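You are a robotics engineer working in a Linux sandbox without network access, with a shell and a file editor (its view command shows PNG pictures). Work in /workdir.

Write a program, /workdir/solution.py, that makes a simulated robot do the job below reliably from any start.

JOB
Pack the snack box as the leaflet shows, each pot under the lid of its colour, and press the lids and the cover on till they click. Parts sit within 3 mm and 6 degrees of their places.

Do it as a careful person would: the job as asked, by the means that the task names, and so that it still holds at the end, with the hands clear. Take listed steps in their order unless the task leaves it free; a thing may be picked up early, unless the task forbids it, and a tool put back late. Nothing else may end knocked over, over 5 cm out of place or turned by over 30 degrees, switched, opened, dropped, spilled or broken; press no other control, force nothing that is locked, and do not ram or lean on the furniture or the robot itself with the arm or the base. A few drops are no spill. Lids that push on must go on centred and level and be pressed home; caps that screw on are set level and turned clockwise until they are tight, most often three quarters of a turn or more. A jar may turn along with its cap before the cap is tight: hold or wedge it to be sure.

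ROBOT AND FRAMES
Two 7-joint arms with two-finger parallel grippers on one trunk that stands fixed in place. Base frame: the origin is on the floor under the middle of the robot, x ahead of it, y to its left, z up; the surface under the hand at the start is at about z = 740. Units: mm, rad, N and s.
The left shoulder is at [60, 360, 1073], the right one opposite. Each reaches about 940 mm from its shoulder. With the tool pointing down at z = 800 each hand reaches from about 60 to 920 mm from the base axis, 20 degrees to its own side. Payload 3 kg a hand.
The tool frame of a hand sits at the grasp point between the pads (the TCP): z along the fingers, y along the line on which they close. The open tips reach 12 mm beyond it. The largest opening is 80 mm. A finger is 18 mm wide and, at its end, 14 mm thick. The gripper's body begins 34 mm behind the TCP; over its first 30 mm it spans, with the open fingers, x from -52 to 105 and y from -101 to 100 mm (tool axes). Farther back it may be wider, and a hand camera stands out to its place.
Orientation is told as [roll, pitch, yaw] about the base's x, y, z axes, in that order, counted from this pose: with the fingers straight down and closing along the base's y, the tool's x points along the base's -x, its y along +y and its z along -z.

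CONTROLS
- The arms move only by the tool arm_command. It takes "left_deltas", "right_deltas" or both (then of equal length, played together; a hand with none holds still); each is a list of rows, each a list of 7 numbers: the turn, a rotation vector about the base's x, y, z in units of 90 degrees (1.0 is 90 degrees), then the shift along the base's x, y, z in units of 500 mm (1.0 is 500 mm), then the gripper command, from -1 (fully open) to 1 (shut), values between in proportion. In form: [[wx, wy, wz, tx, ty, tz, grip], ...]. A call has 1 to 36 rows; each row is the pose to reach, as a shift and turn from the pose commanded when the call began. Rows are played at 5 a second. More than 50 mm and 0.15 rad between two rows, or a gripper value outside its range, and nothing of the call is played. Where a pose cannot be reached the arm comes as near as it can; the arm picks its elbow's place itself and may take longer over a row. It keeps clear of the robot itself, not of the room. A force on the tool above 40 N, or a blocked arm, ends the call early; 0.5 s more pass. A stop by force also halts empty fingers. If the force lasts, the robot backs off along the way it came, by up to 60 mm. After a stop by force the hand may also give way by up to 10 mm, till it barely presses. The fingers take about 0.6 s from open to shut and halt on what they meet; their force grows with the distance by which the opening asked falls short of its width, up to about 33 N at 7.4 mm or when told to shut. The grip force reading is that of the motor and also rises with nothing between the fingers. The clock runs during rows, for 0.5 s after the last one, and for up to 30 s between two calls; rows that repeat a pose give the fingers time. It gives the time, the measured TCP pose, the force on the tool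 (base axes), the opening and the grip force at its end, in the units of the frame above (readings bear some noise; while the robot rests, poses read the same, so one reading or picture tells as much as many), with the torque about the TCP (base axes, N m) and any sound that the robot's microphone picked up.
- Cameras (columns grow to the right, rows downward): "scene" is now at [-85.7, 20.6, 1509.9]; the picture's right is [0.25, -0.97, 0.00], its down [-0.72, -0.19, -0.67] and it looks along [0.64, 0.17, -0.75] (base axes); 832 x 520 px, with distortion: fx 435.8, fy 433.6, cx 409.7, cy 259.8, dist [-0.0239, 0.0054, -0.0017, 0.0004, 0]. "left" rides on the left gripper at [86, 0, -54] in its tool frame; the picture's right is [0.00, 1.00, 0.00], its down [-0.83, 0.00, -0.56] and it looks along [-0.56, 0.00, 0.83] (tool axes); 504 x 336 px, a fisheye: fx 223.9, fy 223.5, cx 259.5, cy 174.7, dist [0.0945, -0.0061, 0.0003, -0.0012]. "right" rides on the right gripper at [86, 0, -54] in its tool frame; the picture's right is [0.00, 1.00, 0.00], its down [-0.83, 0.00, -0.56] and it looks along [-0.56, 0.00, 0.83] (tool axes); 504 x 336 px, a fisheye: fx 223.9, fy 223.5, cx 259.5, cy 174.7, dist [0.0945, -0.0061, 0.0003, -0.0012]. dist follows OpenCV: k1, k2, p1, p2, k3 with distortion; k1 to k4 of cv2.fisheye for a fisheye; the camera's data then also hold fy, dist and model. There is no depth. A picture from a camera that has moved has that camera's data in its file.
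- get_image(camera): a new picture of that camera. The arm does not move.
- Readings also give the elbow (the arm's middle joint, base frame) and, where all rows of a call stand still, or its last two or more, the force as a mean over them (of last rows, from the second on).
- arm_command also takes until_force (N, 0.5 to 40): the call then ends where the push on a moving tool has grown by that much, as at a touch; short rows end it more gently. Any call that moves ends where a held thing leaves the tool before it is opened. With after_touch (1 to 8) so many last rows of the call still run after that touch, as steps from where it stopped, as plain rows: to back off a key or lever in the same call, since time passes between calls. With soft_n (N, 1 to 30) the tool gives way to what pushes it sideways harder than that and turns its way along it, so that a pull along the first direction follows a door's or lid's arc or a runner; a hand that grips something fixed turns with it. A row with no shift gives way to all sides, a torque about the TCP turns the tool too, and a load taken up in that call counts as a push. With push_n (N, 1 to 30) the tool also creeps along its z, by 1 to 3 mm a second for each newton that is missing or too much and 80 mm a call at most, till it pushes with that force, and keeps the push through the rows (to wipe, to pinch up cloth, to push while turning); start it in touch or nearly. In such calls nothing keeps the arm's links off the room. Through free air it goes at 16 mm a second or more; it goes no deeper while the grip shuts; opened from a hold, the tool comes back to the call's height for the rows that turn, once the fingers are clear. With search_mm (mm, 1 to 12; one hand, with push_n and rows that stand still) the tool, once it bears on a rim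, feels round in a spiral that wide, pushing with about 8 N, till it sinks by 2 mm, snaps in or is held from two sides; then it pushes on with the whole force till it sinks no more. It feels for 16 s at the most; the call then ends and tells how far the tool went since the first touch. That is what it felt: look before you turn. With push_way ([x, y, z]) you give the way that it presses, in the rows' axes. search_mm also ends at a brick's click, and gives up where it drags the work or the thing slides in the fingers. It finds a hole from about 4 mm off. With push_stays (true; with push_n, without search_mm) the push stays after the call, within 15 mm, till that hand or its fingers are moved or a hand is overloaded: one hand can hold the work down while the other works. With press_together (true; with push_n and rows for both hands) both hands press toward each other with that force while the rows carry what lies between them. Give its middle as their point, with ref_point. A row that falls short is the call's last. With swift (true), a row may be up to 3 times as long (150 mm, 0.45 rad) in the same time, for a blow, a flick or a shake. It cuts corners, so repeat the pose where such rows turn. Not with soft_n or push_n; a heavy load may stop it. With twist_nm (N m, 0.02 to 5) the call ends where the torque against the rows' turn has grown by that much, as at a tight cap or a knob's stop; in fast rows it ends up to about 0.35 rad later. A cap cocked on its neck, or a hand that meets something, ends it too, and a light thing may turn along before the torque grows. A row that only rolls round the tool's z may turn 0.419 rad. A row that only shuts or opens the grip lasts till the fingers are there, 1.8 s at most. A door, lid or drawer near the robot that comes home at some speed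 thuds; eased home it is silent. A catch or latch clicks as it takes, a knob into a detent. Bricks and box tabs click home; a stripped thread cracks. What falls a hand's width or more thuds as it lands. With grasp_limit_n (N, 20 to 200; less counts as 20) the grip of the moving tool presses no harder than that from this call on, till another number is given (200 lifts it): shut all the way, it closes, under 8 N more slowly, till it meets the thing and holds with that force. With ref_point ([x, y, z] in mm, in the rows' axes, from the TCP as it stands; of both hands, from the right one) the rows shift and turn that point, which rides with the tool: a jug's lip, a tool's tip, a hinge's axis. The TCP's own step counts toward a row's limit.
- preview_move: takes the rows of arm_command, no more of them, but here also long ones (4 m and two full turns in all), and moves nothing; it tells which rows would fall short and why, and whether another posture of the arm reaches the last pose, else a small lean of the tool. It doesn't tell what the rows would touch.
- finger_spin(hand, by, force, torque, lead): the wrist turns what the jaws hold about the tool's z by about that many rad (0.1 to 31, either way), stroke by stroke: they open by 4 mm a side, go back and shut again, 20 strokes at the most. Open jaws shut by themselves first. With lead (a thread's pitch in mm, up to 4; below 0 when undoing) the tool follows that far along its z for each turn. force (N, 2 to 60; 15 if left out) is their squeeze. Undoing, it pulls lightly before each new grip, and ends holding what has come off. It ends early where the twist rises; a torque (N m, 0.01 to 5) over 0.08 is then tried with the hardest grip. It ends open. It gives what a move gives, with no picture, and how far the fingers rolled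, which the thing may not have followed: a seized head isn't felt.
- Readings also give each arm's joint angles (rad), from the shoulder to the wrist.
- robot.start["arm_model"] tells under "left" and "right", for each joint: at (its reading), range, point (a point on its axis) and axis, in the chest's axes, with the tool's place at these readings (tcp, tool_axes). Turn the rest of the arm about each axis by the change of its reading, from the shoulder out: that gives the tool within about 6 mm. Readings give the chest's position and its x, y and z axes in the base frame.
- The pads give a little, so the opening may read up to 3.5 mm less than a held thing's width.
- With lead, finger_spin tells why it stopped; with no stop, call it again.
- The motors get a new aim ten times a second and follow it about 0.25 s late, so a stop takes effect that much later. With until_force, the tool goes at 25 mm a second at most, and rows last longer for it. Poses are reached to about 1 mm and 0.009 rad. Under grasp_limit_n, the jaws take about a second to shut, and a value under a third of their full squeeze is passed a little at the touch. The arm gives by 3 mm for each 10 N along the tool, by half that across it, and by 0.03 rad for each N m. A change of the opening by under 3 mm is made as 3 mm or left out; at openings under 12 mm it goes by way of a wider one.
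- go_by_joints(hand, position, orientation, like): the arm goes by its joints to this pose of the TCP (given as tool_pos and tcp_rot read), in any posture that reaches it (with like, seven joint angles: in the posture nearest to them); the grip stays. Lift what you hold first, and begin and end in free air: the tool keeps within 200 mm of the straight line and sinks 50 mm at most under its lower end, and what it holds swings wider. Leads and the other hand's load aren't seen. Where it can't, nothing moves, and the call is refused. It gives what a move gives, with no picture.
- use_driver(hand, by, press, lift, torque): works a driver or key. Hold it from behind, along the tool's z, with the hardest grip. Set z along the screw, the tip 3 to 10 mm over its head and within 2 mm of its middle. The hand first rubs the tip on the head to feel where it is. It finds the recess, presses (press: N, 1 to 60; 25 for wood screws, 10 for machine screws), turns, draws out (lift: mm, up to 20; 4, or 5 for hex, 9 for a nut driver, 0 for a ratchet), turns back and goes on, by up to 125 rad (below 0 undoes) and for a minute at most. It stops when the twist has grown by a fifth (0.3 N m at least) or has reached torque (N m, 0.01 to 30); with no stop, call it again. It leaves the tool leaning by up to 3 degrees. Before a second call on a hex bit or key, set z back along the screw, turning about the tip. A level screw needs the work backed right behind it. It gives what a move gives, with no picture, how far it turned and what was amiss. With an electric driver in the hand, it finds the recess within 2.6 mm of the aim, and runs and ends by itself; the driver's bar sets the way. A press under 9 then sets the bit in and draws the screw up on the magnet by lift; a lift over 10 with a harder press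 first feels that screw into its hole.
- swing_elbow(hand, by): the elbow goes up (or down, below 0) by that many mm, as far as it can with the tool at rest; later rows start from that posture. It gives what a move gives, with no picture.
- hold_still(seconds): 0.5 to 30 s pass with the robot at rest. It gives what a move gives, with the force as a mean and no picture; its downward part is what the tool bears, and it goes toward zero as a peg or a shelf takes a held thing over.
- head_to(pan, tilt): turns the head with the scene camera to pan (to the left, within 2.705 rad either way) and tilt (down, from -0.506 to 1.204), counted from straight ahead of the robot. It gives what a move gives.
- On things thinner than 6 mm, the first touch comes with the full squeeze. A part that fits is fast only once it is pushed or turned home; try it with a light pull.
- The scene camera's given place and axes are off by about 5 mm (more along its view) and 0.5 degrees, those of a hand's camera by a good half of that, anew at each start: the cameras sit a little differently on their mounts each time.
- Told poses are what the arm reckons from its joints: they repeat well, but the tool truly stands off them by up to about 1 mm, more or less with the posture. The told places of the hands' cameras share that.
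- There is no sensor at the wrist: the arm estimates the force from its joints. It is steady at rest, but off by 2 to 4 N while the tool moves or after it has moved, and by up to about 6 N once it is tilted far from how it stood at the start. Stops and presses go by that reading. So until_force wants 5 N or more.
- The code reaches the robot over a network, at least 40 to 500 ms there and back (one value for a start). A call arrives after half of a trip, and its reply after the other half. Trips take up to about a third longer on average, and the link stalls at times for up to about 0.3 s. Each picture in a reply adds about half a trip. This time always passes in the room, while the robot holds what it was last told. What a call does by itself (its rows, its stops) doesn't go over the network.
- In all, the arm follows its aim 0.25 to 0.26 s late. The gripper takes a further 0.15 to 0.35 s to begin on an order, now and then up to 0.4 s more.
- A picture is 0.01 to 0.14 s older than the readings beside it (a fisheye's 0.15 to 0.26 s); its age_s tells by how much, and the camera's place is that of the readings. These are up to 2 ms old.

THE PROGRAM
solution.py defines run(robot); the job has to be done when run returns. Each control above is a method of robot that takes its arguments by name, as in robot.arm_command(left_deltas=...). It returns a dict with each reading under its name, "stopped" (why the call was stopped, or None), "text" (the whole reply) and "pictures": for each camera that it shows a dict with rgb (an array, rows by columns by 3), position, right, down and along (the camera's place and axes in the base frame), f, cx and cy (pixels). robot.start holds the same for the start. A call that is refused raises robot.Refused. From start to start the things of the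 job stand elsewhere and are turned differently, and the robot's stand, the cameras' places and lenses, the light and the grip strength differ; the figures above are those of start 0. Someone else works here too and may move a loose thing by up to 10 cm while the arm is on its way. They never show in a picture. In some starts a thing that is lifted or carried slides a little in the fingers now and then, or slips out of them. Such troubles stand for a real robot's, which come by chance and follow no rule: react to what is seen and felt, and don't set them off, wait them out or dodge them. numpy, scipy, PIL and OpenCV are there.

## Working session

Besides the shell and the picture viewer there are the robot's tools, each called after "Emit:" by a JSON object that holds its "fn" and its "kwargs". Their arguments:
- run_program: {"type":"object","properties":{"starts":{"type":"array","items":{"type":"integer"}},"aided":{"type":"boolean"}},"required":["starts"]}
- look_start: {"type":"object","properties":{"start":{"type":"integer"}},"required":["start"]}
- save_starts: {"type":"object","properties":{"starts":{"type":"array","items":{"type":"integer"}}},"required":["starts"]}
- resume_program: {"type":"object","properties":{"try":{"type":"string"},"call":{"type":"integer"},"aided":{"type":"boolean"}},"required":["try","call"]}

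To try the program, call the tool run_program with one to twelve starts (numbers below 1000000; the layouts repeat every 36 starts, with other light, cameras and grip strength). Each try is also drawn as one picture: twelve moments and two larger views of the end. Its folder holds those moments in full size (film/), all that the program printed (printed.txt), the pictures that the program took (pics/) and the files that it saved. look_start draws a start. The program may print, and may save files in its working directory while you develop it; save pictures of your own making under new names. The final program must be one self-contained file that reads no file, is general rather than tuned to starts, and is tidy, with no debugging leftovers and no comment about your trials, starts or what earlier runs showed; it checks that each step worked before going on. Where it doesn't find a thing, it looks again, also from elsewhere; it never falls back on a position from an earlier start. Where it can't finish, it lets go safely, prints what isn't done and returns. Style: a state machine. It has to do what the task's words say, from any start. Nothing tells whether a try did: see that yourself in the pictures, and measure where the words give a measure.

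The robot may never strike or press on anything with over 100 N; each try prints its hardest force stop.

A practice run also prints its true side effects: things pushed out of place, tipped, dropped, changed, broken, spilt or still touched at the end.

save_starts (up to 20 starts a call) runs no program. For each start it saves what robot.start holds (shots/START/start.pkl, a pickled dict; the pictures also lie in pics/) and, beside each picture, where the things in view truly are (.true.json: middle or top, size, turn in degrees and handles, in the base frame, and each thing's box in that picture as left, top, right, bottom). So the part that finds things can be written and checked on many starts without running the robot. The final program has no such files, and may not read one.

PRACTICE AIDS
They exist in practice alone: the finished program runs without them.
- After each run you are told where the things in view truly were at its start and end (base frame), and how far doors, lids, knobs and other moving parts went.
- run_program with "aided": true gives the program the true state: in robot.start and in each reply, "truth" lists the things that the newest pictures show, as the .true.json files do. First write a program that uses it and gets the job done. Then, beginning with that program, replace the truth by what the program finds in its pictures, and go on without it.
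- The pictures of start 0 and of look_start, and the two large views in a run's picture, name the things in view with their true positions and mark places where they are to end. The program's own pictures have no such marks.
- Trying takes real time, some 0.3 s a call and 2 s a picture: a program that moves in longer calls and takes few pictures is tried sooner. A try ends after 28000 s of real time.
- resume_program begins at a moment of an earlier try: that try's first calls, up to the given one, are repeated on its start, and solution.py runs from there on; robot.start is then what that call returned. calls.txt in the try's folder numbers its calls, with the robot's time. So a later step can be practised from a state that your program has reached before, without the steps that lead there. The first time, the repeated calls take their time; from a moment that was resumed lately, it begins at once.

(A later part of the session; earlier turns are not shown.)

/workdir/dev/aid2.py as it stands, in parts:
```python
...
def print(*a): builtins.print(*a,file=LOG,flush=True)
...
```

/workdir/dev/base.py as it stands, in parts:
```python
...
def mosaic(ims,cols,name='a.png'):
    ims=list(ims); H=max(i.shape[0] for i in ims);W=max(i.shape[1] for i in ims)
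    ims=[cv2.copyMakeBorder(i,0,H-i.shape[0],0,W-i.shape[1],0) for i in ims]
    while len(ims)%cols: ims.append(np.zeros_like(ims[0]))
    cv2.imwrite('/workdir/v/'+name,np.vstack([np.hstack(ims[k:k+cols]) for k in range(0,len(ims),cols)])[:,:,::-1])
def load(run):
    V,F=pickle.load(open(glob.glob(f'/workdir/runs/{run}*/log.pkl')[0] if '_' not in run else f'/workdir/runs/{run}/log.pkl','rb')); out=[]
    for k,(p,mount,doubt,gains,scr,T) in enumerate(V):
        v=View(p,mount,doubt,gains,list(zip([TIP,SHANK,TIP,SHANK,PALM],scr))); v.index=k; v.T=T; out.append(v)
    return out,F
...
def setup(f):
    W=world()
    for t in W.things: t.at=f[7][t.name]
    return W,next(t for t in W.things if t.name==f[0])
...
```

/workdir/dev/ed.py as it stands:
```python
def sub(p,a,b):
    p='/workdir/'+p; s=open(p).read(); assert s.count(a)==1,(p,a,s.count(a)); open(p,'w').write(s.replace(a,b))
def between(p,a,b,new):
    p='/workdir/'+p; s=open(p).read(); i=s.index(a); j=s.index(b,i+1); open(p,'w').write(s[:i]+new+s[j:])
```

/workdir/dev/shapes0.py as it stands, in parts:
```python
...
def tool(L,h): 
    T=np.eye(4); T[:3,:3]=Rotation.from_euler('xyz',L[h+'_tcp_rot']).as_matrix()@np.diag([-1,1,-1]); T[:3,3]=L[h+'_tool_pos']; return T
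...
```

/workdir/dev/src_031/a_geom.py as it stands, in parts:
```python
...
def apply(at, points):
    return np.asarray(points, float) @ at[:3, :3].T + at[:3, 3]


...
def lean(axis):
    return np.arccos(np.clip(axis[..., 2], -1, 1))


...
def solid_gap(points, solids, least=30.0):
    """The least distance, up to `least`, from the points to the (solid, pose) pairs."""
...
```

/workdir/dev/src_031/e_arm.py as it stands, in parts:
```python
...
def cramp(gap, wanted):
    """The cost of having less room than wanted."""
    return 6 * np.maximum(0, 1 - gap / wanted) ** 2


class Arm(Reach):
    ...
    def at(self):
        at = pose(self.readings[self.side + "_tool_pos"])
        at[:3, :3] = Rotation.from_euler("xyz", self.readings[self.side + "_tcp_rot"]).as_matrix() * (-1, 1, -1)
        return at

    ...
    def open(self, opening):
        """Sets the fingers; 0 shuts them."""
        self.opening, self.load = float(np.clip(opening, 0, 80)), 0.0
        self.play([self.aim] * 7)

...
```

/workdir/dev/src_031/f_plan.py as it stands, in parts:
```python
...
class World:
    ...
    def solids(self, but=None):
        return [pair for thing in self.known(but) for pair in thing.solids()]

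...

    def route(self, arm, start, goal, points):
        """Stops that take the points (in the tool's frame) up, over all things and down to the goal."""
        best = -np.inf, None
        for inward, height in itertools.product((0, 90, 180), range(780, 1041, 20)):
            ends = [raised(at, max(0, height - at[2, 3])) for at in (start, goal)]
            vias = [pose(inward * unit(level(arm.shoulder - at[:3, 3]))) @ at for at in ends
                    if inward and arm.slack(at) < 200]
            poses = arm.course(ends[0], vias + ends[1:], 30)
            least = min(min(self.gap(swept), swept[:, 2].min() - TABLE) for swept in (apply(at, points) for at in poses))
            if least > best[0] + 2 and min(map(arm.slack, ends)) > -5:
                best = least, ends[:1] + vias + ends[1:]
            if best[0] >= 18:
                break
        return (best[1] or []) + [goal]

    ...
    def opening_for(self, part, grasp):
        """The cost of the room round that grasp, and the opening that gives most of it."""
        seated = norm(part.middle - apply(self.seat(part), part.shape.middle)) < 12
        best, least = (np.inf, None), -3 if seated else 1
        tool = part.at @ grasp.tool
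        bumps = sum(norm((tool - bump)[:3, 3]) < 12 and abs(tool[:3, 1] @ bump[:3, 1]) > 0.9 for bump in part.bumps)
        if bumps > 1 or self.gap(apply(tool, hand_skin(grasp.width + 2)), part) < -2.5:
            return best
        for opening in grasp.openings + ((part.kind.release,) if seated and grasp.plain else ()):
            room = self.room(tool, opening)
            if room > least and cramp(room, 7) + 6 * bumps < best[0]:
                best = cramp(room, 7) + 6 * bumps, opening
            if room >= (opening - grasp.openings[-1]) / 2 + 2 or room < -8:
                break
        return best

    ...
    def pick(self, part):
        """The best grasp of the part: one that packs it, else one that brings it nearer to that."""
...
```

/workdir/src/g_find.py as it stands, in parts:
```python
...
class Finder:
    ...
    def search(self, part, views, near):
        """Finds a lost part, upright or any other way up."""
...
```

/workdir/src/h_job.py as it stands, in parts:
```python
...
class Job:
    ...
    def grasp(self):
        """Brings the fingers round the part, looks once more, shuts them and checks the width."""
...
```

Emit:
{"fn": "run_program", "kwargs": {"starts": [6,14], "aided": true}}

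```text
start 6: the program ran to its end; ended at 1398 s after 620 calls; force stops 0; side effects: none; picture: runs/033_start6/film.png
truly, at the start (base frame, mm): teal snack box middle [488.0, 22.0, 757.0], turned -98.0 degrees; white divider middle [654.0, 3.0, 759.0], turned -85.0 degrees; yellow divider middle [697.0, 7.0, 759.0], turned -85.0 degrees; ice pack middle [727.0, 232.0, 763.0], turned 100.0 degrees; green toddler spoon middle [667.0, 330.0, 746.0], turned -23.0 degrees; orange toddler fork middle [657.0, 109.0, 746.0], turned 95.0 degrees; red snack pot middle [535.0, -181.0, 762.0], turned -155.0 degrees; green snack pot middle [356.0, -253.0, 762.0], turned 1.0 degrees; yellow snack pot middle [571.0, -322.0, 762.0], turned -166.0 degrees; purple snack pot middle [661.0, -168.0, 762.0], turned -31.0 degrees; red pot lid middle [680.0, -355.0, 745.0], turned 103.0 degrees; green pot lid middle [789.0, -100.0, 745.0], turned 147.0 degrees; yellow pot lid middle [824.0, -298.0, 745.0], turned -40.0 degrees; purple pot lid middle [437.0, -273.0, 745.0], turned -94.0 degrees; snack box cover middle [480.0, 326.0, 776.0], turned -43.0 degrees; small drainer middle [676.0, 5.0, 746.0], turned -85.0 degrees
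truly, at the end (base frame, mm): teal snack box middle [482.0, 9.0, 757.0], turned -94.0 degrees; white divider middle [485.0, 57.0, 759.0], turned -94.0 degrees; yellow divider middle [410.0, -92.0, 774.0], turned 176.0 degrees; ice pack middle [480.0, -22.0, 767.0], turned 86.0 degrees; green toddler spoon middle [475.0, -55.0, 774.0], turned -94.0 degrees; orange toddler fork middle [474.0, -90.0, 775.0], turned 91.0 degrees; red snack pot middle [535.0, -181.0, 762.0], turned -155.0 degrees; green snack pot middle [356.0, -253.0, 762.0], turned 1.0 degrees; yellow snack pot middle [571.0, -322.0, 762.0], turned -166.0 degrees; purple snack pot middle [661.0, -168.0, 762.0], turned -31.0 degrees; red pot lid middle [680.0, -355.0, 745.0], turned 103.0 degrees; green pot lid middle [789.0, -100.0, 745.0], turned 147.0 degrees; yellow pot lid middle [824.0, -298.0, 745.0], turned -40.0 degrees; purple pot lid middle [437.0, -273.0, 745.0], turned -94.0 degrees; snack box cover middle [480.0, 326.0, 776.0], turned -43.0 degrees
Giving up: the fork can't be found
Not in place: fork, red pot, green pot, yellow pot, purple pot, red lid, green lid, yellow lid, purple lid, cover

start 14: the program ran to its end; ended at 1691 s after 729 calls; force stops 0; side effects: none; picture: runs/033_start14/film.png
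truly, at the start (base frame, mm): teal snack box middle [468.0, -35.0, 757.0], turned -170.0 degrees; white divider middle [652.0, -125.0, 759.0], turned -68.0 degrees; yellow divider middle [693.0, -109.0, 759.0], turned -68.0 degrees; ice pack middle [735.0, 108.0, 763.0], turned 80.0 degrees; green toddler spoon middle [826.0, 223.0, 746.0], turned -12.0 degrees; orange toddler fork middle [791.0, 365.0, 746.0], turned -178.0 degrees; red snack pot middle [562.0, -187.0, 762.0], turned 70.0 degrees; green snack pot middle [689.0, 17.0, 762.0], turned 119.0 degrees; yellow snack pot middle [784.0, -43.0, 762.0], turned -153.0 degrees; purple snack pot middle [719.0, -474.0, 762.0], turned -136.0 degrees; red pot lid middle [812.0, -141.0, 745.0], turned -99.0 degrees; green pot lid middle [716.0, -267.0, 745.0], turned 85.0 degrees; yellow pot lid middle [828.0, -390.0, 745.0], turned -65.0 degrees; purple pot lid middle [699.0, -350.0, 745.0], turned 173.0 degrees; snack box cover middle [522.0, 160.0, 776.0], turned 12.0 degrees
truly, at the end (base frame, mm): teal snack box middle [470.0, -36.0, 757.0], turned -170.0 degrees; white divider middle [518.0, -28.0, 759.0], turned -170.0 degrees; yellow divider middle [518.0, -27.0, 759.0], turned -80.0 degrees; ice pack middle [440.0, -42.0, 767.0], turned 10.0 degrees; green toddler spoon middle [407.0, -45.0, 774.0], turned -171.0 degrees; orange toddler fork middle [375.0, -53.0, 774.0], turned -170.0 degrees; red snack pot middle [556.0, -52.0, 766.0], turned 28.0 degrees; green snack pot middle [492.0, -63.0, 766.0], turned -170.0 degrees; yellow snack pot middle [545.0, 9.0, 766.0], turned 20.0 degrees; purple snack pot middle [480.0, -3.0, 766.0], turned -18.0 degrees; red pot lid middle [556.0, -52.0, 786.0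], turned -80.0 degrees; green pot lid middle [492.0, -63.0, 786.0], turned 6.0 degrees; yellow pot lid middle [545.0, 9.0, 786.0], turned -47.0 degrees; purple pot lid middle [480.0, -3.0, 786.0], turned 175.0 degrees; snack box cover middle [470.0, -36.0, 795.0], turned -170.0 degrees
The box is packed and closed.
```

```bash
cd /workdir; grep -v '^    #' runs/033_start6/log.txt | sed -n '21,400p' | grep -v 'UNWIND\|fit box\|fit white divider v.*s0.0\|^NEXT\|^APPROACH' | sed -E 's/\[([0-9]\.[0-9]{2} ?){5,}\]/[..]/' | cut -c1-140 | sed -n '20,260p'
```

```text
INSERT white divider left #70 t149
   fit white divider v[30] s0.92 n245 moved [0.2 0.5 -0.1] err [0.6 -1.5 0.1] yaw -0.3 tilt 0/0 
   fit white divider v[30] s0.92 n244 moved [0.2 0.4 -0.4] err [0.6 -1.6 -0.2] yaw -0.3 tilt 0/0 
   fit white divider v[30] s0.92 n246 moved [0.2 0.2 -0.8] err [0.6 -1.7 -0.6] yaw -0.3 tilt 1/0 
  LOW -0.0
  LOW -0.1
CHECK white divider left #76 t163
   fit white divider v[31, 32] s0.96 n223 moved [0.1 0.0 0.3] err [0.4 -0.2 0.1] yaw 0.1 tilt 0/0 
   fit white divider v[31, 32] s0.97 n222 moved [0.1 0.1 0.3] err [0.4 -0.1 0.1] yaw 0.1 tilt 0/0 
  RESULT white divider True misfit 0.03 seen [-0.0 0.1 -0.0] true [0.5 0.3 0.0] yaw -1 tilt 0
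PLAN yellow divider left #80 t169
INSPECT yellow divider left #80 t169
   fit white divider v[33, 34, 35] s0.96 n309 moved [0.5 -0.1 0.3] err [0.2 -0.0 -0.5] yaw 0.1 tilt 0/0 
   fit white divider v[33, 34, 35] s0.96 n308 moved [0.4 -0.3 0.3] err [0.2 -0.2 -0.5] yaw 0.1 tilt 0/0 
  INSPECT white divider True misfit 0.18 true [0.5 0.3 0.0] yaw -1 tilt 0
PLAN yellow divider left #86 t181
  pick PACK left c2 lean0 slack58 open26 [-16.0 0.0 26.5]
   fit yellow divider v[36] s0.91 n86 moved [0.5 0.2 -0.0] err [0.8 -0.9 -0.1] yaw 0.1 tilt 0/0 
GRASP yellow divider left #88 t184
  LOW 0.6
   fit yellow divider v[37] s0.98 n153 moved [0.1 0.3 -0.1] err [0.9 -0.6 -0.2] yaw 0.2 tilt 0/0 
CARRY yellow divider left #94 t195
  DROP at 10/14
RECOVER yellow divider left #96 t200
FIND yellow divider left #98 t205
   locate yellow divider True tumbled [..] err [-0.1 -0.4 0.2] yaw -0.1 tilt 98/96 2s
   locate yellow divider True tumbled [..] err [0.2 -0.4 -0.3] yaw -0.2 tilt 98/96 2s
PLAN yellow divider left #110 t229
INSPECT yellow divider left #110 t229
   fit white divider v[44, 45, 46] s0.95 n311 moved [0.2 -0.0 1.1] err [0.2 0.3 0.1] yaw 0.1 tilt 0/0 
   fit white divider v[44, 45, 46] s0.95 n311 moved [0.2 -0.3 1.2] err [0.1 -0.0 0.1] yaw 0.1 tilt 0/0 
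  INSPECT white divider True misfit 0.10 true [0.5 0.3 0.0] yaw -1 tilt 0
PLAN yellow divider left #116 t242
  pick PASS left c28 lean9 slack184 open44 [0.9 12.9 15.0]
   fit yellow divider v[47] s0.98 n98 moved [-0.1 0.1 0.0] err [0.1 -0.3 -0.3] yaw -0.2 tilt 98/96 
GRASP yellow divider left #118 t248
  LOW -0.3
   fit yellow divider v[48] s0.95 n107 moved [-0.3 0.1 -0.1] err [-0.2 -0.2 -0.4] yaw -0.1 tilt 98/96 
HANDOVER yellow divider left #124 t258
    preview {}
    preview {'right hand would fall short': 'row 27, 28, 29 (row 27: joint 7 at its end (1 is at the shoulder); short by 1.0 mm and 0.541 ra
    preview {}
    preview {'right hand would fall short': 'row 28, 29 (row 28: joint 7 at its end (1 is at the shoulder); short by 2.0 mm and 0.576 rad; a
    preview {}
    preview {'right hand would fall short': 'row 14, 15, 16, 17 (row 14: joint 7 at its end (1 is at the shoulder); short by 3.0 mm and 0.47
    preview {}
    preview {'right hand would fall short': 'row 14, 15, 16 (row 14: joint 7 at its end (1 is at the shoulder); short by 2.0 mm and 0.454 ra
    preview {}
    preview {'right hand would fall short': 'row 14, 15, 16, 17 (row 14: joint 2, 7 at its end (1 is at the shoulder); short by 2.0 mm and 0
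    preview {}
    preview {}
   fit yellow divider v[49] s0.85 n110 moved [0.3 1.0 -0.7] err [1.5 1.9 0.5] yaw 1.5 tilt 50/49 
CARRY yellow divider right #155 t320
INSERT yellow divider right #159 t336
   fit yellow divider v[50] s0.96 n396 moved [-1.4 0.3 -0.1] err [-0.2 0.9 1.3] yaw 0.1 tilt 1/1 
   fit yellow divider v[50] s0.95 n396 moved [-1.3 0.3 -0.3] err [-0.2 0.9 1.2] yaw 0.1 tilt 1/1 
   fit yellow divider v[50] s0.94 n398 moved [0.0 0.1 0.3] err [1.3 0.6 1.7] yaw 0.1 tilt 0/1 
   fit white divider v[50] s0.72 n118 moved [-0.4 0.0 0.0] err [-0.3 0.4 -0.5] yaw 0.6 tilt 0/0 
  LOW 0.9
  LOW 1.0
CHECK yellow divider right #165 t350
   fit yellow divider v[51, 52] s0.96 n206 moved [-0.0 0.2 -0.0] err [-0.2 0.7 -0.3] yaw -0.4 tilt 1/0 
   fit yellow divider v[51, 52] s0.97 n209 moved [-1.0 0.3 -0.0] err [-1.1 0.8 -0.3] yaw -0.3 tilt 1/0 
  RESULT yellow divider True misfit 0.11 seen [-0.1 0.2 0.0] true [0.3 -0.5 0.0] yaw 0 tilt 0
PLAN ice pack right #169 t355
  pick PACK left c2 lean0 slack137 open44 [20.0 -0.0 42.5]
   fit ice pack v[53] s0.99 n105 moved [-0.2 -0.1 -0.0] err [-0.6 -0.1 -0.1] yaw -0.3 tilt 0/0 
GRASP ice pack left #172 t365
  LOW 0.3
   fit ice pack v[54] s0.83 n101 moved [0.0 0.1 0.0] err [-0.6 -0.0 -0.0] yaw -0.1 tilt 0/0 
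CARRY ice pack left #178 t376
  DROP at 2/19
RECOVER ice pack left #179 t378
FIND ice pack left #181 t383
   locate ice pack True tumbled [..] err [0.7 -0.5 -0.0] yaw -0.7 tilt 0/0 1s
   locate ice pack True tumbled [..] err [0.3 -0.2 -0.1] yaw -0.7 tilt 0/0 1s
PLAN ice pack left #193 t405
INSPECT ice pack left #193 t405
   fit yellow divider v[61, 62, 63] s0.92 n308 moved [-0.2 -0.9 1.4] err [-0.9 -0.2 0.4] yaw -0.6 tilt 2/0 
   fit yellow divider v[61, 62, 63] s0.93 n307 moved [-0.5 -1.0 1.5] err [-1.2 -0.2 0.5] yaw -0.6 tilt 2/0 
  INSPECT yellow divider True misfit 0.22 true [0.3 -0.5 0.0] yaw 0 tilt 0
PLAN ice pack left #199 t418
  pick PACK left c2 lean0 slack138 open44 [-20.0 0.0 42.5]
   fit ice pack v[64] s0.96 n105 moved [-0.2 0.1 -0.0] err [0.1 -0.1 -0.1] yaw -0.7 tilt 0/0 
GRASP ice pack left #201 t423
  LOW 0.1
   fit ice pack v[65] s0.89 n102 moved [-0.2 -0.0 0.0] err [-0.1 -0.1 -0.1] yaw -0.9 tilt 0/0 
CARRY ice pack left #207 t434
INSERT ice pack left #208 t439
   fit ice pack v[66] s0.99 n232 moved [-0.2 0.0 0.0] err [-0.9 0.4 -0.0] yaw -0.5 tilt 0/0 
   fit ice pack v[66] s0.99 n232 moved [-0.2 0.0 0.0] err [-0.9 0.4 0.0] yaw -0.5 tilt 0/0 
   fit ice pack v[66] s0.99 n232 moved [-0.7 0.1 0.5] err [-1.2 0.4 0.4] yaw -0.6 tilt 0/0 
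  LOW -0.1
CHECK ice pack left #213 t451
   fit ice pack v[67, 68] s1.00 n155 moved [0.9 0.0 0.5] err [-0.4 -1.0 0.4] yaw -0.6 tilt 1/0 
   fit ice pack v[67, 68] s1.00 n155 moved [0.8 -0.0 0.5] err [-0.4 -1.0 0.5] yaw -0.7 tilt 1/0 
  RESULT ice pack True misfit 0.40 seen [0.9 0.2 -0.0] true [1.2 0.9 0.0] yaw 0 tilt 0
PLAN spoon left #217 t457
  pick PACK left c2 lean0 slack188 open36 [-16.4 -0.0 15.0]
   fit spoon v[69] s0.95 n99 moved [0.4 0.1 0.0] err [1.1 -1.3 -0.0] yaw -0.1 tilt 0/0 
GRASP spoon left #219 t461
  LOW 0.1
   fit spoon v[70] s0.91 n117 moved [0.0 0.4 0.1] err [1.1 -0.9 0.1] yaw 0.1 tilt 0/0 
CARRY spoon left #225 t472
  DROP at 4/23
RECOVER spoon left #227 t475
FIND spoon left #229 t480
   locate spoon True tumbled [..] err [0.4 -1.5 0.0] yaw -0.6 tilt 0/0 1s
   locate spoon True tumbled [..] err [-0.2 -0.9 -0.0] yaw -0.8 tilt 0/0 1s
PLAN spoon left #241 t503
INSPECT spoon left #241 t503
   fit yellow divider v[77, 78, 79] s0.93 n308 moved [-0.1 -0.3 1.6] err [0.1 -0.1 0.7] yaw -0.6 tilt 0/0 
   fit yellow divider v[77, 78, 79] s0.93 n308 moved [-0.3 -0.3 1.7] err [-0.1 -0.1 0.7] yaw -0.5 tilt 0/0 
   fit ice pack v[77, 78, 79] s0.94 n200 moved [1.1 0.1 0.7] err [-0.5 -0.7 0.2] yaw -0.6 tilt 1/0 
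   fit ice pack v[77, 78, 79] s0.94 n198 moved [1.0 -0.5 0.8] err [-0.6 -0.9 0.2] yaw -0.5 tilt 1/0 
  INSPECT yellow divider True misfit 0.12 true [0.3 -0.5 0.0] yaw 0 tilt 0
  INSPECT ice pack True misfit 0.43 true [1.2 0.9 0.0] yaw 0 tilt 0
PLAN spoon left #247 t516
  pick PACK left c2 lean0 slack183 open36 [-16.4 -0.0 15.0]
   fit spoon v[80] s0.92 n98 moved [0.7 0.1 -0.0] err [0.5 -0.8 -0.0] yaw -0.5 tilt 0/0 
GRASP spoon left #249 t523
  LOW 0.0
   fit spoon v[81] s0.83 n116 moved [-0.0 0.0 0.1] err [0.4 -0.8 0.0] yaw -0.4 tilt 0/0 
CARRY spoon left #255 t534
INSERT spoon left #256 t539
   fit spoon v[82] s0.79 n239 moved [0.7 -0.1 -0.2] err [0.2 -1.4 0.5] yaw -0.5 tilt 1/0 
   fit spoon v[82] s0.79 n238 moved [0.6 -0.1 -0.5] err [0.1 -1.4 0.1] yaw -0.5 tilt 1/0 
   fit spoon v[82] s0.90 n240 moved [1.7 -0.3 1.1] err [1.0 -1.5 1.8] yaw -0.4 tilt 2/0 
  LOW 0.1
CHECK spoon left #261 t549
   fit spoon v[83, 84] s0.90 n203 moved [-0.5 -0.3 0.9] err [-0.3 -1.4 0.7] yaw -0.8 tilt 1/0 
   fit spoon v[83, 84] s0.88 n205 moved [-0.6 -0.6 0.9] err [-0.3 -1.4 0.7] yaw -0.9 tilt 2/0 
   fit spoon v[83, 84] s0.61 n202 moved [-1.5 -0.0 1.6] err [-1.3 -1.0 8.5] yaw -0.7 tilt 103/0 
   fit spoon v[83, 84] s0.51 n200 moved [-0.8 -1.1 -1.3] err [-0.6 -2.2 5.6] yaw -0.7 tilt 88/0 
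  RESULT spoon True misfit 0.17 seen [-0.4 -0.4 0.0] true [-1.0 -0.8 0.0] yaw 0 tilt 0
PLAN fork left #265 t555
  pick PACK left c2 lean0 slack130 open36 [-16.1 -0.0 15.0]
   fit fork v[85] s0.77 n152 moved [-0.3 0.7 -0.0] err [-0.3 0.0 -0.0] yaw -0.4 tilt 0/0 
GRASP fork left #267 t561
  LOW -0.5
   fit fork v[86] s0.63 n190 moved [-0.1 0.2 0.0] err [-0.4 0.2 -0.0] yaw -0.2 tilt 0/0 
CARRY fork left #273 t572
  DROP at 22/32
RECOVER fork left #275 t579
FIND fork left #277 t584
   locate fork True tumbled [..] err [2.9 -0.1 1.7] yaw -177.0 tilt 20/155 3s
   locate fork True tumbled [..] err [0.2 -1.0 0.6] yaw -176.0 tilt 25/155 3s
PLAN fork left #289 t608
  pick STAGE left c19 lean6 slack210 open46 [-4.4 0.0 16.9]
   fit fork v[93] s0.87 n128 moved [-1.9 0.1 0.0] err [-1.7 -0.9 0.6] yaw -176.2 tilt 25/155 
GRASP fork left #291 t617
  LOW -0.1
   fit fork v[94] s0.88 n107 moved [-1.6 0.2 0.0] err [-3.3 -0.8 0.7] yaw -176.4 tilt 25/155 
FIND fork left #298 t635
   locate fork True tumbled [..] err [-1.0 -0.3 1.1] yaw 176.2 tilt 23/154 3s
   locate fork True tumbled [..] err [-0.6 -0.5 0.5] yaw 176.7 tilt 25/154 3s
PLAN fork left #310 t660
  pick PACK right c6 lean25 slack231 open36 [-16.1 -0.0 15.0]
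   fit fork v[101] s0.81 n147 moved [-0.7 1.1 0.0] err [-1.3 0.5 0.5] yaw 177.5 tilt 25/154 
GRASP fork right #314 t675
  LOW -0.1
   fit fork v[102] s0.72 n191 moved [0.6 -0.2 0.2] err [-0.7 0.4 0.7] yaw 177.4 tilt 25/154 
FIND fork right #321 t693
   locate fork True tumbled [..] err [-1.4 0.8 1.7] yaw 177.4 tilt 23/154 3s
   locate fork True tumbled [..] err [-1.3 0.6 1.1] yaw 177.8 tilt 25/154 3s
PLAN fork right #333 t717
  pick PACK right c2 lean25 slack227 open36 [-16.1 -0.0 15.0]
   fit fork v[109] s0.85 n133 moved [1.0 0.3 0.0] err [-0.3 0.9 1.1] yaw 178.1 tilt 25/154 
GRASP fork right #335 t724
  LOW 0.2
   fit fork v[110] s0.83 n179 moved [0.2 -0.3 0.1] err [-0.1 0.7 1.2] yaw 177.9 tilt 25/154 
FIND fork right #342 t742
   locate fork True tumbled [..] err [-2.4 0.7 2.3] yaw 178.2 tilt 23/154 3s
   locate fork True tumbled [..] err [-1.2 0.5 1.3] yaw 178.8 tilt 25/154 3s
PLAN fork right #354 t766
  pick PACK left c1 lean25 slack283 open36 [-16.1 0.0 15.0]
   fit fork v[117] s0.93 n87 moved [-1.5 -0.1 -0.0] err [-2.7 0.4 1.3] yaw 178.6 tilt 25/154 
GRASP fork left #357 t779
  LOW -0.4
   fit fork v[118] s0.88 n50 moved [8.2 -1.1 -0.0] err [5.6 -0.7 1.3] yaw 178.6 tilt 25/154 
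FIND fork left #364 t797
   locate fork True tumbled [..] err [-1.3 0.3 1.5] yaw 177.3 tilt 23/154 3s
   locate fork True tumbled [..] err [-1.1 -0.1 0.4] yaw 178.5 tilt 25/154 3s
PLAN fork left #376 t822
  pick PACK left c1 lean25 slack281 open36 [-16.1 0.0 15.0]
   fit fork v[125] s0.94 n86 moved [1.7 -0.3 0.0] err [0.6 -0.4 0.4] yaw 178.6 tilt 25/154 
GRASP fork left #378 t828
  LOW -0.3
   fit fork v[126] s0.84 n49 moved [1.3 -0.1 0.0] err [1.9 -0.5 0.4] yaw 178.7 tilt 25/154 
CARRY fork left #384 t843
INSERT fork left #385 t846
   fit fork v[127] s0.45 n190 moved [0.0 -0.5 0.1] err [2.0 1.2 -0.4] yaw -179.8 tilt 1/179 
   fit fork v[127] s0.38 n187 moved [-0.2 -0.4 0.7] err [1.8 1.4 0.2] yaw -179.8 tilt 1/179 
   fit fork v[127] s0.67 n205 moved [-0.3 -0.6 -2.0] err [1.5 1.1 -2.5] yaw -179.7 tilt 3/179 
  LOW 4.7
CHECK fork left #390 t855
   fit fork v[128, 129] s0.42 n247 moved [0.3 -2.5 -0.1] err [1.6 -1.7 -2.2] yaw 127.8 tilt 0/94 
   fit fork v[128, 129] s0.43 n247 moved [-0.6 -1.8 0.4] err [0.8 -1.5 -1.8] yaw 127.6 tilt 5/94 
FIND fork left #394 t861
   locate fork False tumbled [..]  2s
   locate fork False tumbled [..]  6s
   locate fork True tumbled [..] err [-0.3 -0.5 0.9] yaw 128.2 tilt 93/94 10s
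   locate fork True tumbled [..] err [-0.2 -0.3 0.9] yaw 128.3 tilt 92/94 3s
PLAN fork right #443 t976
  pick PASS right c30 lean5 slack331 open20 [-46.1 5.6 6.0]
   fit fork v[152] s0.79 n113 moved [-0.7 -1.0 -0.0] err [-1.0 -1.3 0.9] yaw 128.1 tilt 92/94 
GRASP fork right #445 t986
  LOW 1.1
   fit fork v[153] s0.83 n63 moved [2.2 0.5 0.0] err [0.4 -0.8 0.9] yaw 108.6 tilt 92/92 
FIND fork right #452 t1005
   locate fork True tumbled [..] err [-0.3 -0.1 1.2] yaw 95.7 tilt 89/91 2s
   locate fork True tumbled [..] err [-0.3 0.3 0.4] yaw 95.9 tilt 89/91 3s
PLAN fork right #464 t1028
  pick PASS right c29 lean6 slack319 open26 [-46.1 5.6 6.0]
   fit fork v[160] s0.73 n112 moved [0.0 -0.8 0.0] err [-0.3 -0.5 0.4] yaw 95.6 tilt 89/91 
GRASP fork right #466 t1036
  LOW 1.1
   fit fork v[161] s0.74 n65 moved [0.5 0.3 -0.0] err [0.2 -0.2 0.4] yaw 96.3 tilt 89/91 
FIND fork right #473 t1054
   locate fork True tumbled [..] err [-0.7 -0.3 1.0] yaw 98.4 tilt 89/91 3s
   locate fork True tumbled [..] err [-0.5 -0.3 0.4] yaw 98.4 tilt 89/91 3s
PLAN fork right #485 t1078
  pick PASS right c28 lean6 slack321 open26 [-46.1 5.6 6.0]
   fit fork v[168] s0.87 n112 moved [-0.2 -0.6 -0.0] err [-0.7 -0.9 0.4] yaw 98.4 tilt 89/91 
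GRASP fork right #487 t1085
  LOW 0.7
   fit fork v[169] s0.69 n64 moved [0.2 0.2 0.0] err [-0.4 -0.8 0.4] yaw 98.9 tilt 89/91 
FIND fork right #494 t1103
   locate fork True tumbled [..] err [-0.2 0.5 1.0] yaw 103.9 tilt 89/92 3s
   locate fork True tumbled [..] err [-0.1 0.6 0.8] yaw 104.1 tilt 90/92 3s
PLAN fork right #506 t1127
  pick PASS right c28 lean6 slack322 open34 [-46.1 5.6 6.0]
   fit fork v[176] s0.75 n109 moved [0.3 -0.8 -0.0] err [0.1 -0.1 0.8] yaw 104.1 tilt 90/92 
GRASP fork right #510 t1140
  LOW 0.4
   fit fork v[177] s0.64 n64 moved [-0.8 0.2 0.0] err [-0.6 -1.0 0.8] yaw 103.1 tilt 90/92 
FIND fork right #517 t1158
   locate fork True tumbled [..] err [-0.1 0.1 1.0] yaw 179.1 tilt 89/91 2s
   locate fork True tumbled [..] err [-0.3 -0.1 0.8] yaw 179.3 tilt 90/91 2s
PLAN fork right #529 t1182
  pick PASS right c29 lean42 slack388 open34 [-26.4 6.1 6.0]
```

View /workdir/runs/033_start6/film.png

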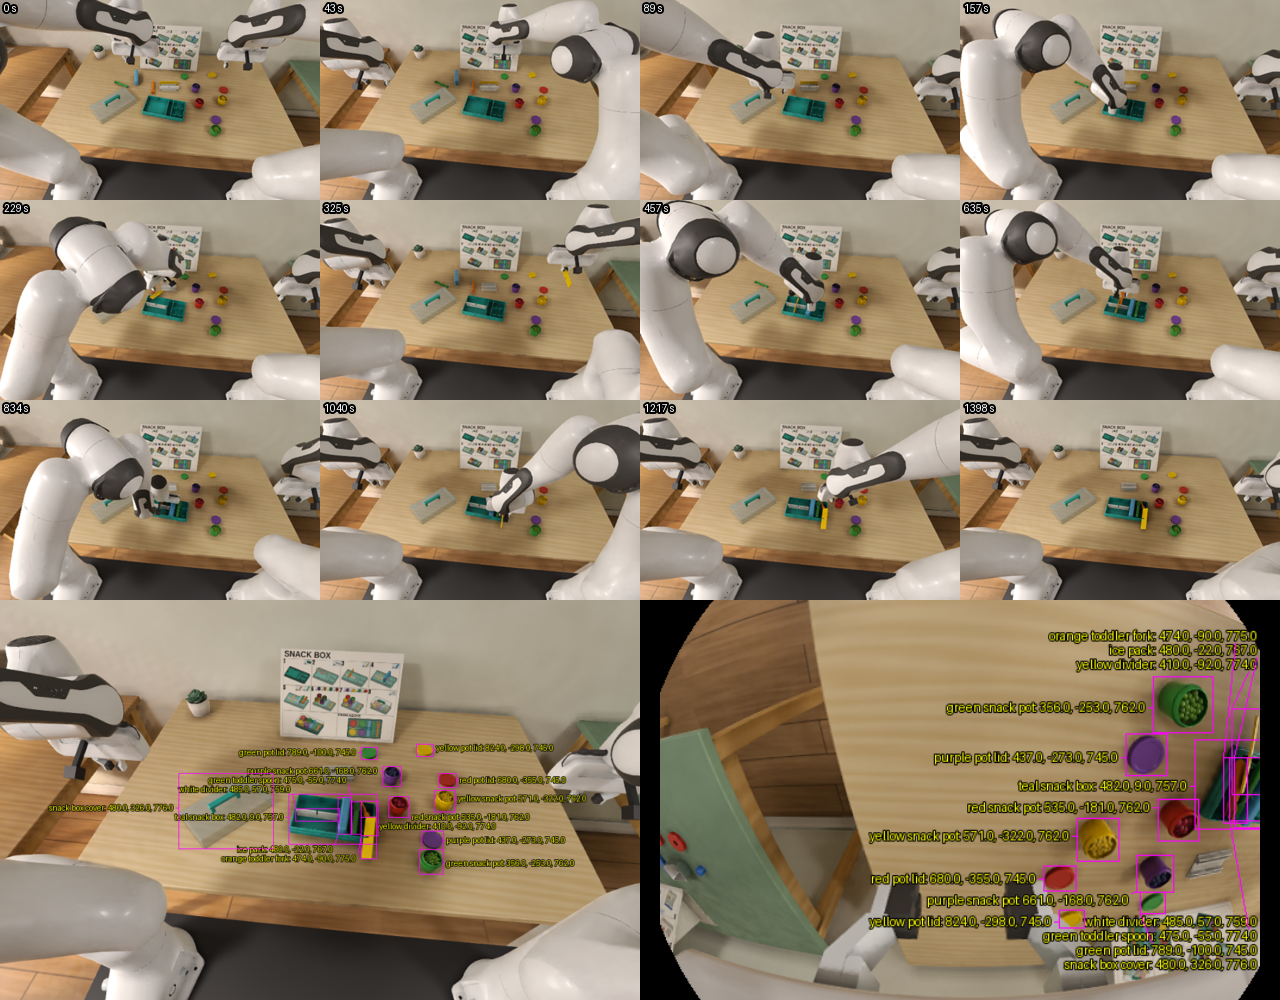

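```bash
cd /workdir; awk '/^GRASP fork/{p=1} /^(FIND|INSERT)/{p=0} p' runs/033_start6/log.txt | grep ' 7 d \[0.0 0.0 0.0\]\|^GRASP\|d \[-\?0.0 -\?0.0 -\?0.0\]' | cut -c1-110 | head -40; cat > dev/t_v.py <<'EOF'
exec(open('/workdir/dev/base.py').read())
V,F=load(sys.argv[1]); idx=[int(a) for a in sys.argv[2:]]
mosaic([np.clip(V[i].rgb*1.1,0,255).astype(np.uint8) for i in idx],3)
EOF
python3 dev/t_v.py 033_start6 90 94 110 126 127 153
```

```text
GRASP fork left #267 t561
    #272 l 7 d [0.0 0.0 0.0] -> [672.4 110.2 754.6] F [-1.1 -2.6 1.0] w 13.1 J [0.3 0.8 0.0]  
    #277 l 7 d [0.0 0.0 0.0] -> [504.6 -31.6 890.0] F [-0.7 -4.4 -1.2] w 80.0 J [0.1 0.5 0.7]  
GRASP fork left #291 t617
    #296 l 7 d [0.0 0.0 0.0] -> [536.9 48.7 781.3] F [0.8 -1.9 0.3] w 17.0 J [0.2 0.6 0.3]  
    #297 l 7 d [0.0 0.0 0.0] -> [536.8 48.5 781.3] F [-0.7 -2.9 -0.4] w 46.0 J [0.2 0.6 0.3]  
GRASP fork right #314 t675
    #319 r 7 d [0.0 0.0 0.0] -> [529.4 44.0 777.1] F [-1.5 1.5 3.3] w 17.2 J [0.7 0.7 -0.1]  
    #320 r 7 d [0.0 0.0 0.0] -> [530.4 43.9 776.4] F [-2.0 0.1 -0.1] w 36.1 J [0.7 0.7 -0.1]  
GRASP fork right #335 t724
    #340 r 7 d [0.0 0.0 0.0] -> [529.6 42.5 777.0] F [-1.4 1.1 0.8] w 17.0 J [0.5 0.7 0.2]  
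    #341 r 7 d [0.0 0.0 0.0] -> [529.6 42.5 777.0] F [-1.0 0.6 0.5] w 36.1 J [0.5 0.7 0.2]  
GRASP fork left #357 t779
    #362 l 7 d [0.0 0.0 0.0] -> [535.1 40.0 776.6] F [-1.2 -0.5 -2.4] w 17.2 J [1.0 0.6 -0.5]  
    #363 l 7 d [0.0 0.0 0.0] -> [535.1 40.0 776.6] F [-1.1 -1.1 -2.1] w 36.1 J [1.0 0.6 -0.5]  
GRASP fork left #378 t828
    #383 l 7 d [0.0 0.0 0.0] -> [531.9 38.2 776.3] F [-1.0 0.6 0.8] w 16.8 J [1.1 0.6 -0.5]  
GRASP fork right #445 t986
    #450 r 7 d [0.0 0.0 0.0] -> [428.7 -88.5 786.8] F [-2.3 -0.2 4.7] w 15.4 J [0.3 0.4 0.3]  
    #451 r 7 d [0.0 0.0 0.0] -> [428.7 -88.6 786.9] F [-2.1 1.1 0.1] w 20.2 J [0.3 0.4 0.3]  
GRASP fork right #466 t1036
    #471 r 7 d [0.0 0.0 0.0] -> [429.2 -91.2 788.9] F [-2.3 3.3 4.5] w 15.4 J [0.6 0.4 0.0]  
    #472 r 7 d [0.0 0.0 0.0] -> [429.2 -91.2 789.0] F [-2.0 0.5 -0.3] w 26.2 J [0.6 0.4 0.0]  
GRASP fork right #487 t1085
    #492 r 7 d [0.0 0.0 0.0] -> [429.3 -95.6 787.6] F [-0.6 0.8 3.6] w 15.4 J [0.9 0.4 -0.2]  
    #493 r 7 d [0.0 0.0 0.0] -> [429.3 -95.6 787.6] F [-0.5 0.5 3.5] w 26.5 J [0.9 0.4 -0.2]  
GRASP fork right #510 t1140
    #515 r 7 d [0.0 0.0 0.0] -> [429.9 -99.0 787.7] F [-1.4 0.7 3.5] w 15.4 J [0.4 0.4 0.2]  
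    #516 r 7 d [0.0 0.0 0.0] -> [429.2 -99.0 787.7] F [-0.9 0.6 0.9] w 34.3 J [0.4 0.4 0.2]  
GRASP fork right #531 t1193
```

View /workdir/v/a.png

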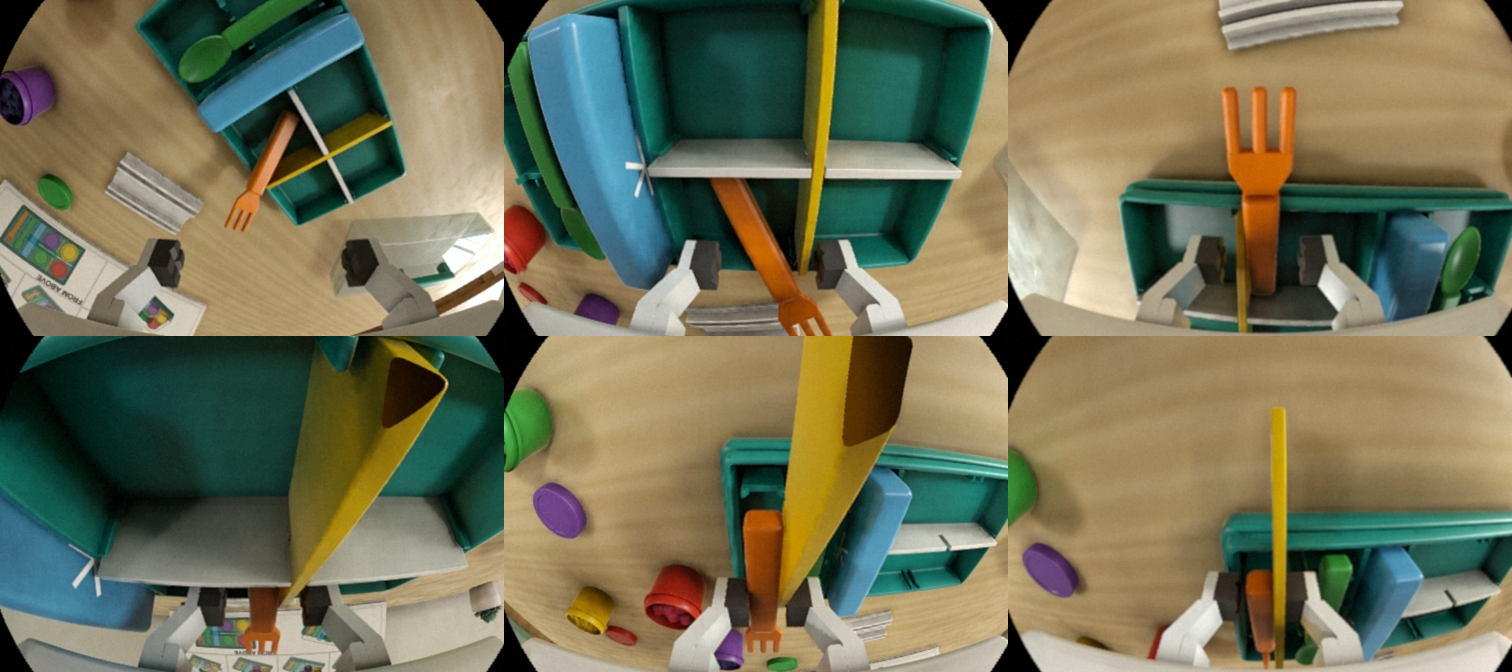

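```bash
cd /workdir; python3 - <<'EOF'
import glob,re,collections
S=collections.defaultdict(list)
for f in sorted(glob.glob('runs/02[3-9]*/log.txt')+glob.glob('runs/03*/log.txt')):
    L=open(f).read().split('\n'); cur=None
    for i,l in enumerate(L):
        m=re.match(r'^([A-Z]+) (.*) (left|right) #',l)
        if m:
            if cur and cur[1] and m.group(1) in('CARRY','STAGE','HANDOVER','NUDGE'): S[cur[0].split()[-1]].append(cur[1][0])
            elif cur and cur[1]: S[cur[0].split()[-1]+' REJ'].append(cur[1][0])
            cur=[m.group(2),[]] if m.group(1)=='GRASP' else None
        elif cur and re.search(r' 7 d \[-?0.0 -?0.0 -?0.0\]',l): cur[1].append(float(re.search(r' w ([\d.]+)',l).group(1)))
for k,v in sorted(S.items()): print(k,sorted(collections.Counter(round(x) for x in v).items()))
EOF
python3 - <<'EOF'
exec(open('/workdir/dev/ed.py').read())
sub('src/f_plan.py','''            if room > least and cramp(room, 7) + 6 * bumps < best[0]:
''','''            if room > least and cramp(room, 7) + 6 * bumps < best[0] and not self.straddles(part, tool, opening):
''')
sub('src/f_plan.py','''    def route(self, arm''','''    def straddles(self, part, tool, opening):
        """Whether the fingers would have a wall or a divider between them along with the part."""
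        between = apply(tool, [(x, y, 9) for x in (-7, 7) for y in np.arange(-opening / 2, opening / 2)])
        walls = [pair for thing in [self.box] + self.parts[:2] if thing is not part for pair in thing.solids()]
        return solid_gap(between, walls) < 0

    def route(self, arm''')
EOF
cat > dev/t_pick.py <<'EOF'
exec(open('/workdir/dev/base.py').read())
V,F=load('033_start6')
for idx in (93,101,109,117,125,152):
    f=[f for f in F if f[0]=='fork' and f[1]==[idx]][0]
    W,t=setup(f); t.tumbled=True
    t0=time.time(); k=W.pick(t); tool=t.at@k.grasp.tool if k else None
    print(idx, k and (k.aim,k.arm.side,round(k.cost),k.opening,k.grasp.held[:3,3].round(),round(np.degrees(lean(-tool[:3,2])))), round(time.time()-t0,1))
EOF
python3 dev/t_pick.py
```

```text
cover [(18, 42)]
divider [(3, 38), (4, 54), (29, 28)]
fork [(11, 6), (12, 3), (13, 55), (17, 1)]
fork REJ [(15, 4), (17, 4), (18, 1), (23, 1)]
lid [(54, 141), (55, 53)]
pack [(22, 54), (46, 12)]
pack REJ [(22, 1)]
pot [(48, 6), (49, 17), (52, 47), (53, 104)]
pot REJ [(53, 2)]
spoon [(11, 2), (13, 58), (14, 1)]
spoon REJ [(0, 1), (21, 1)]
93 (<Aim.STAGE: 2>, 'left', 21, np.float64(38.24282287873059), array([10.,  0., 17.]), 6) 2.7
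101 (<Aim.STAGE: 2>, 'left', 17, np.float64(36.0), array([-4.,  0., 17.]), 9) 1.5
109 (<Aim.PACK: 1>, 'right', 7, np.float64(28.0), array([ 8., -0., 15.]), 25) 0.4
117 (<Aim.PACK: 1>, 'right', 5, np.float64(36.0), array([ 8., -0., 15.]), 25) 0.4
125 (<Aim.PACK: 1>, 'right', 6, np.float64(36.0), array([ 8., -0., 15.]), 25) 0.4
152 (<Aim.PASS: 3>, 'right', 30, np.float64(20.0), array([-46.,   6.,   6.]), 5) 2.2
```

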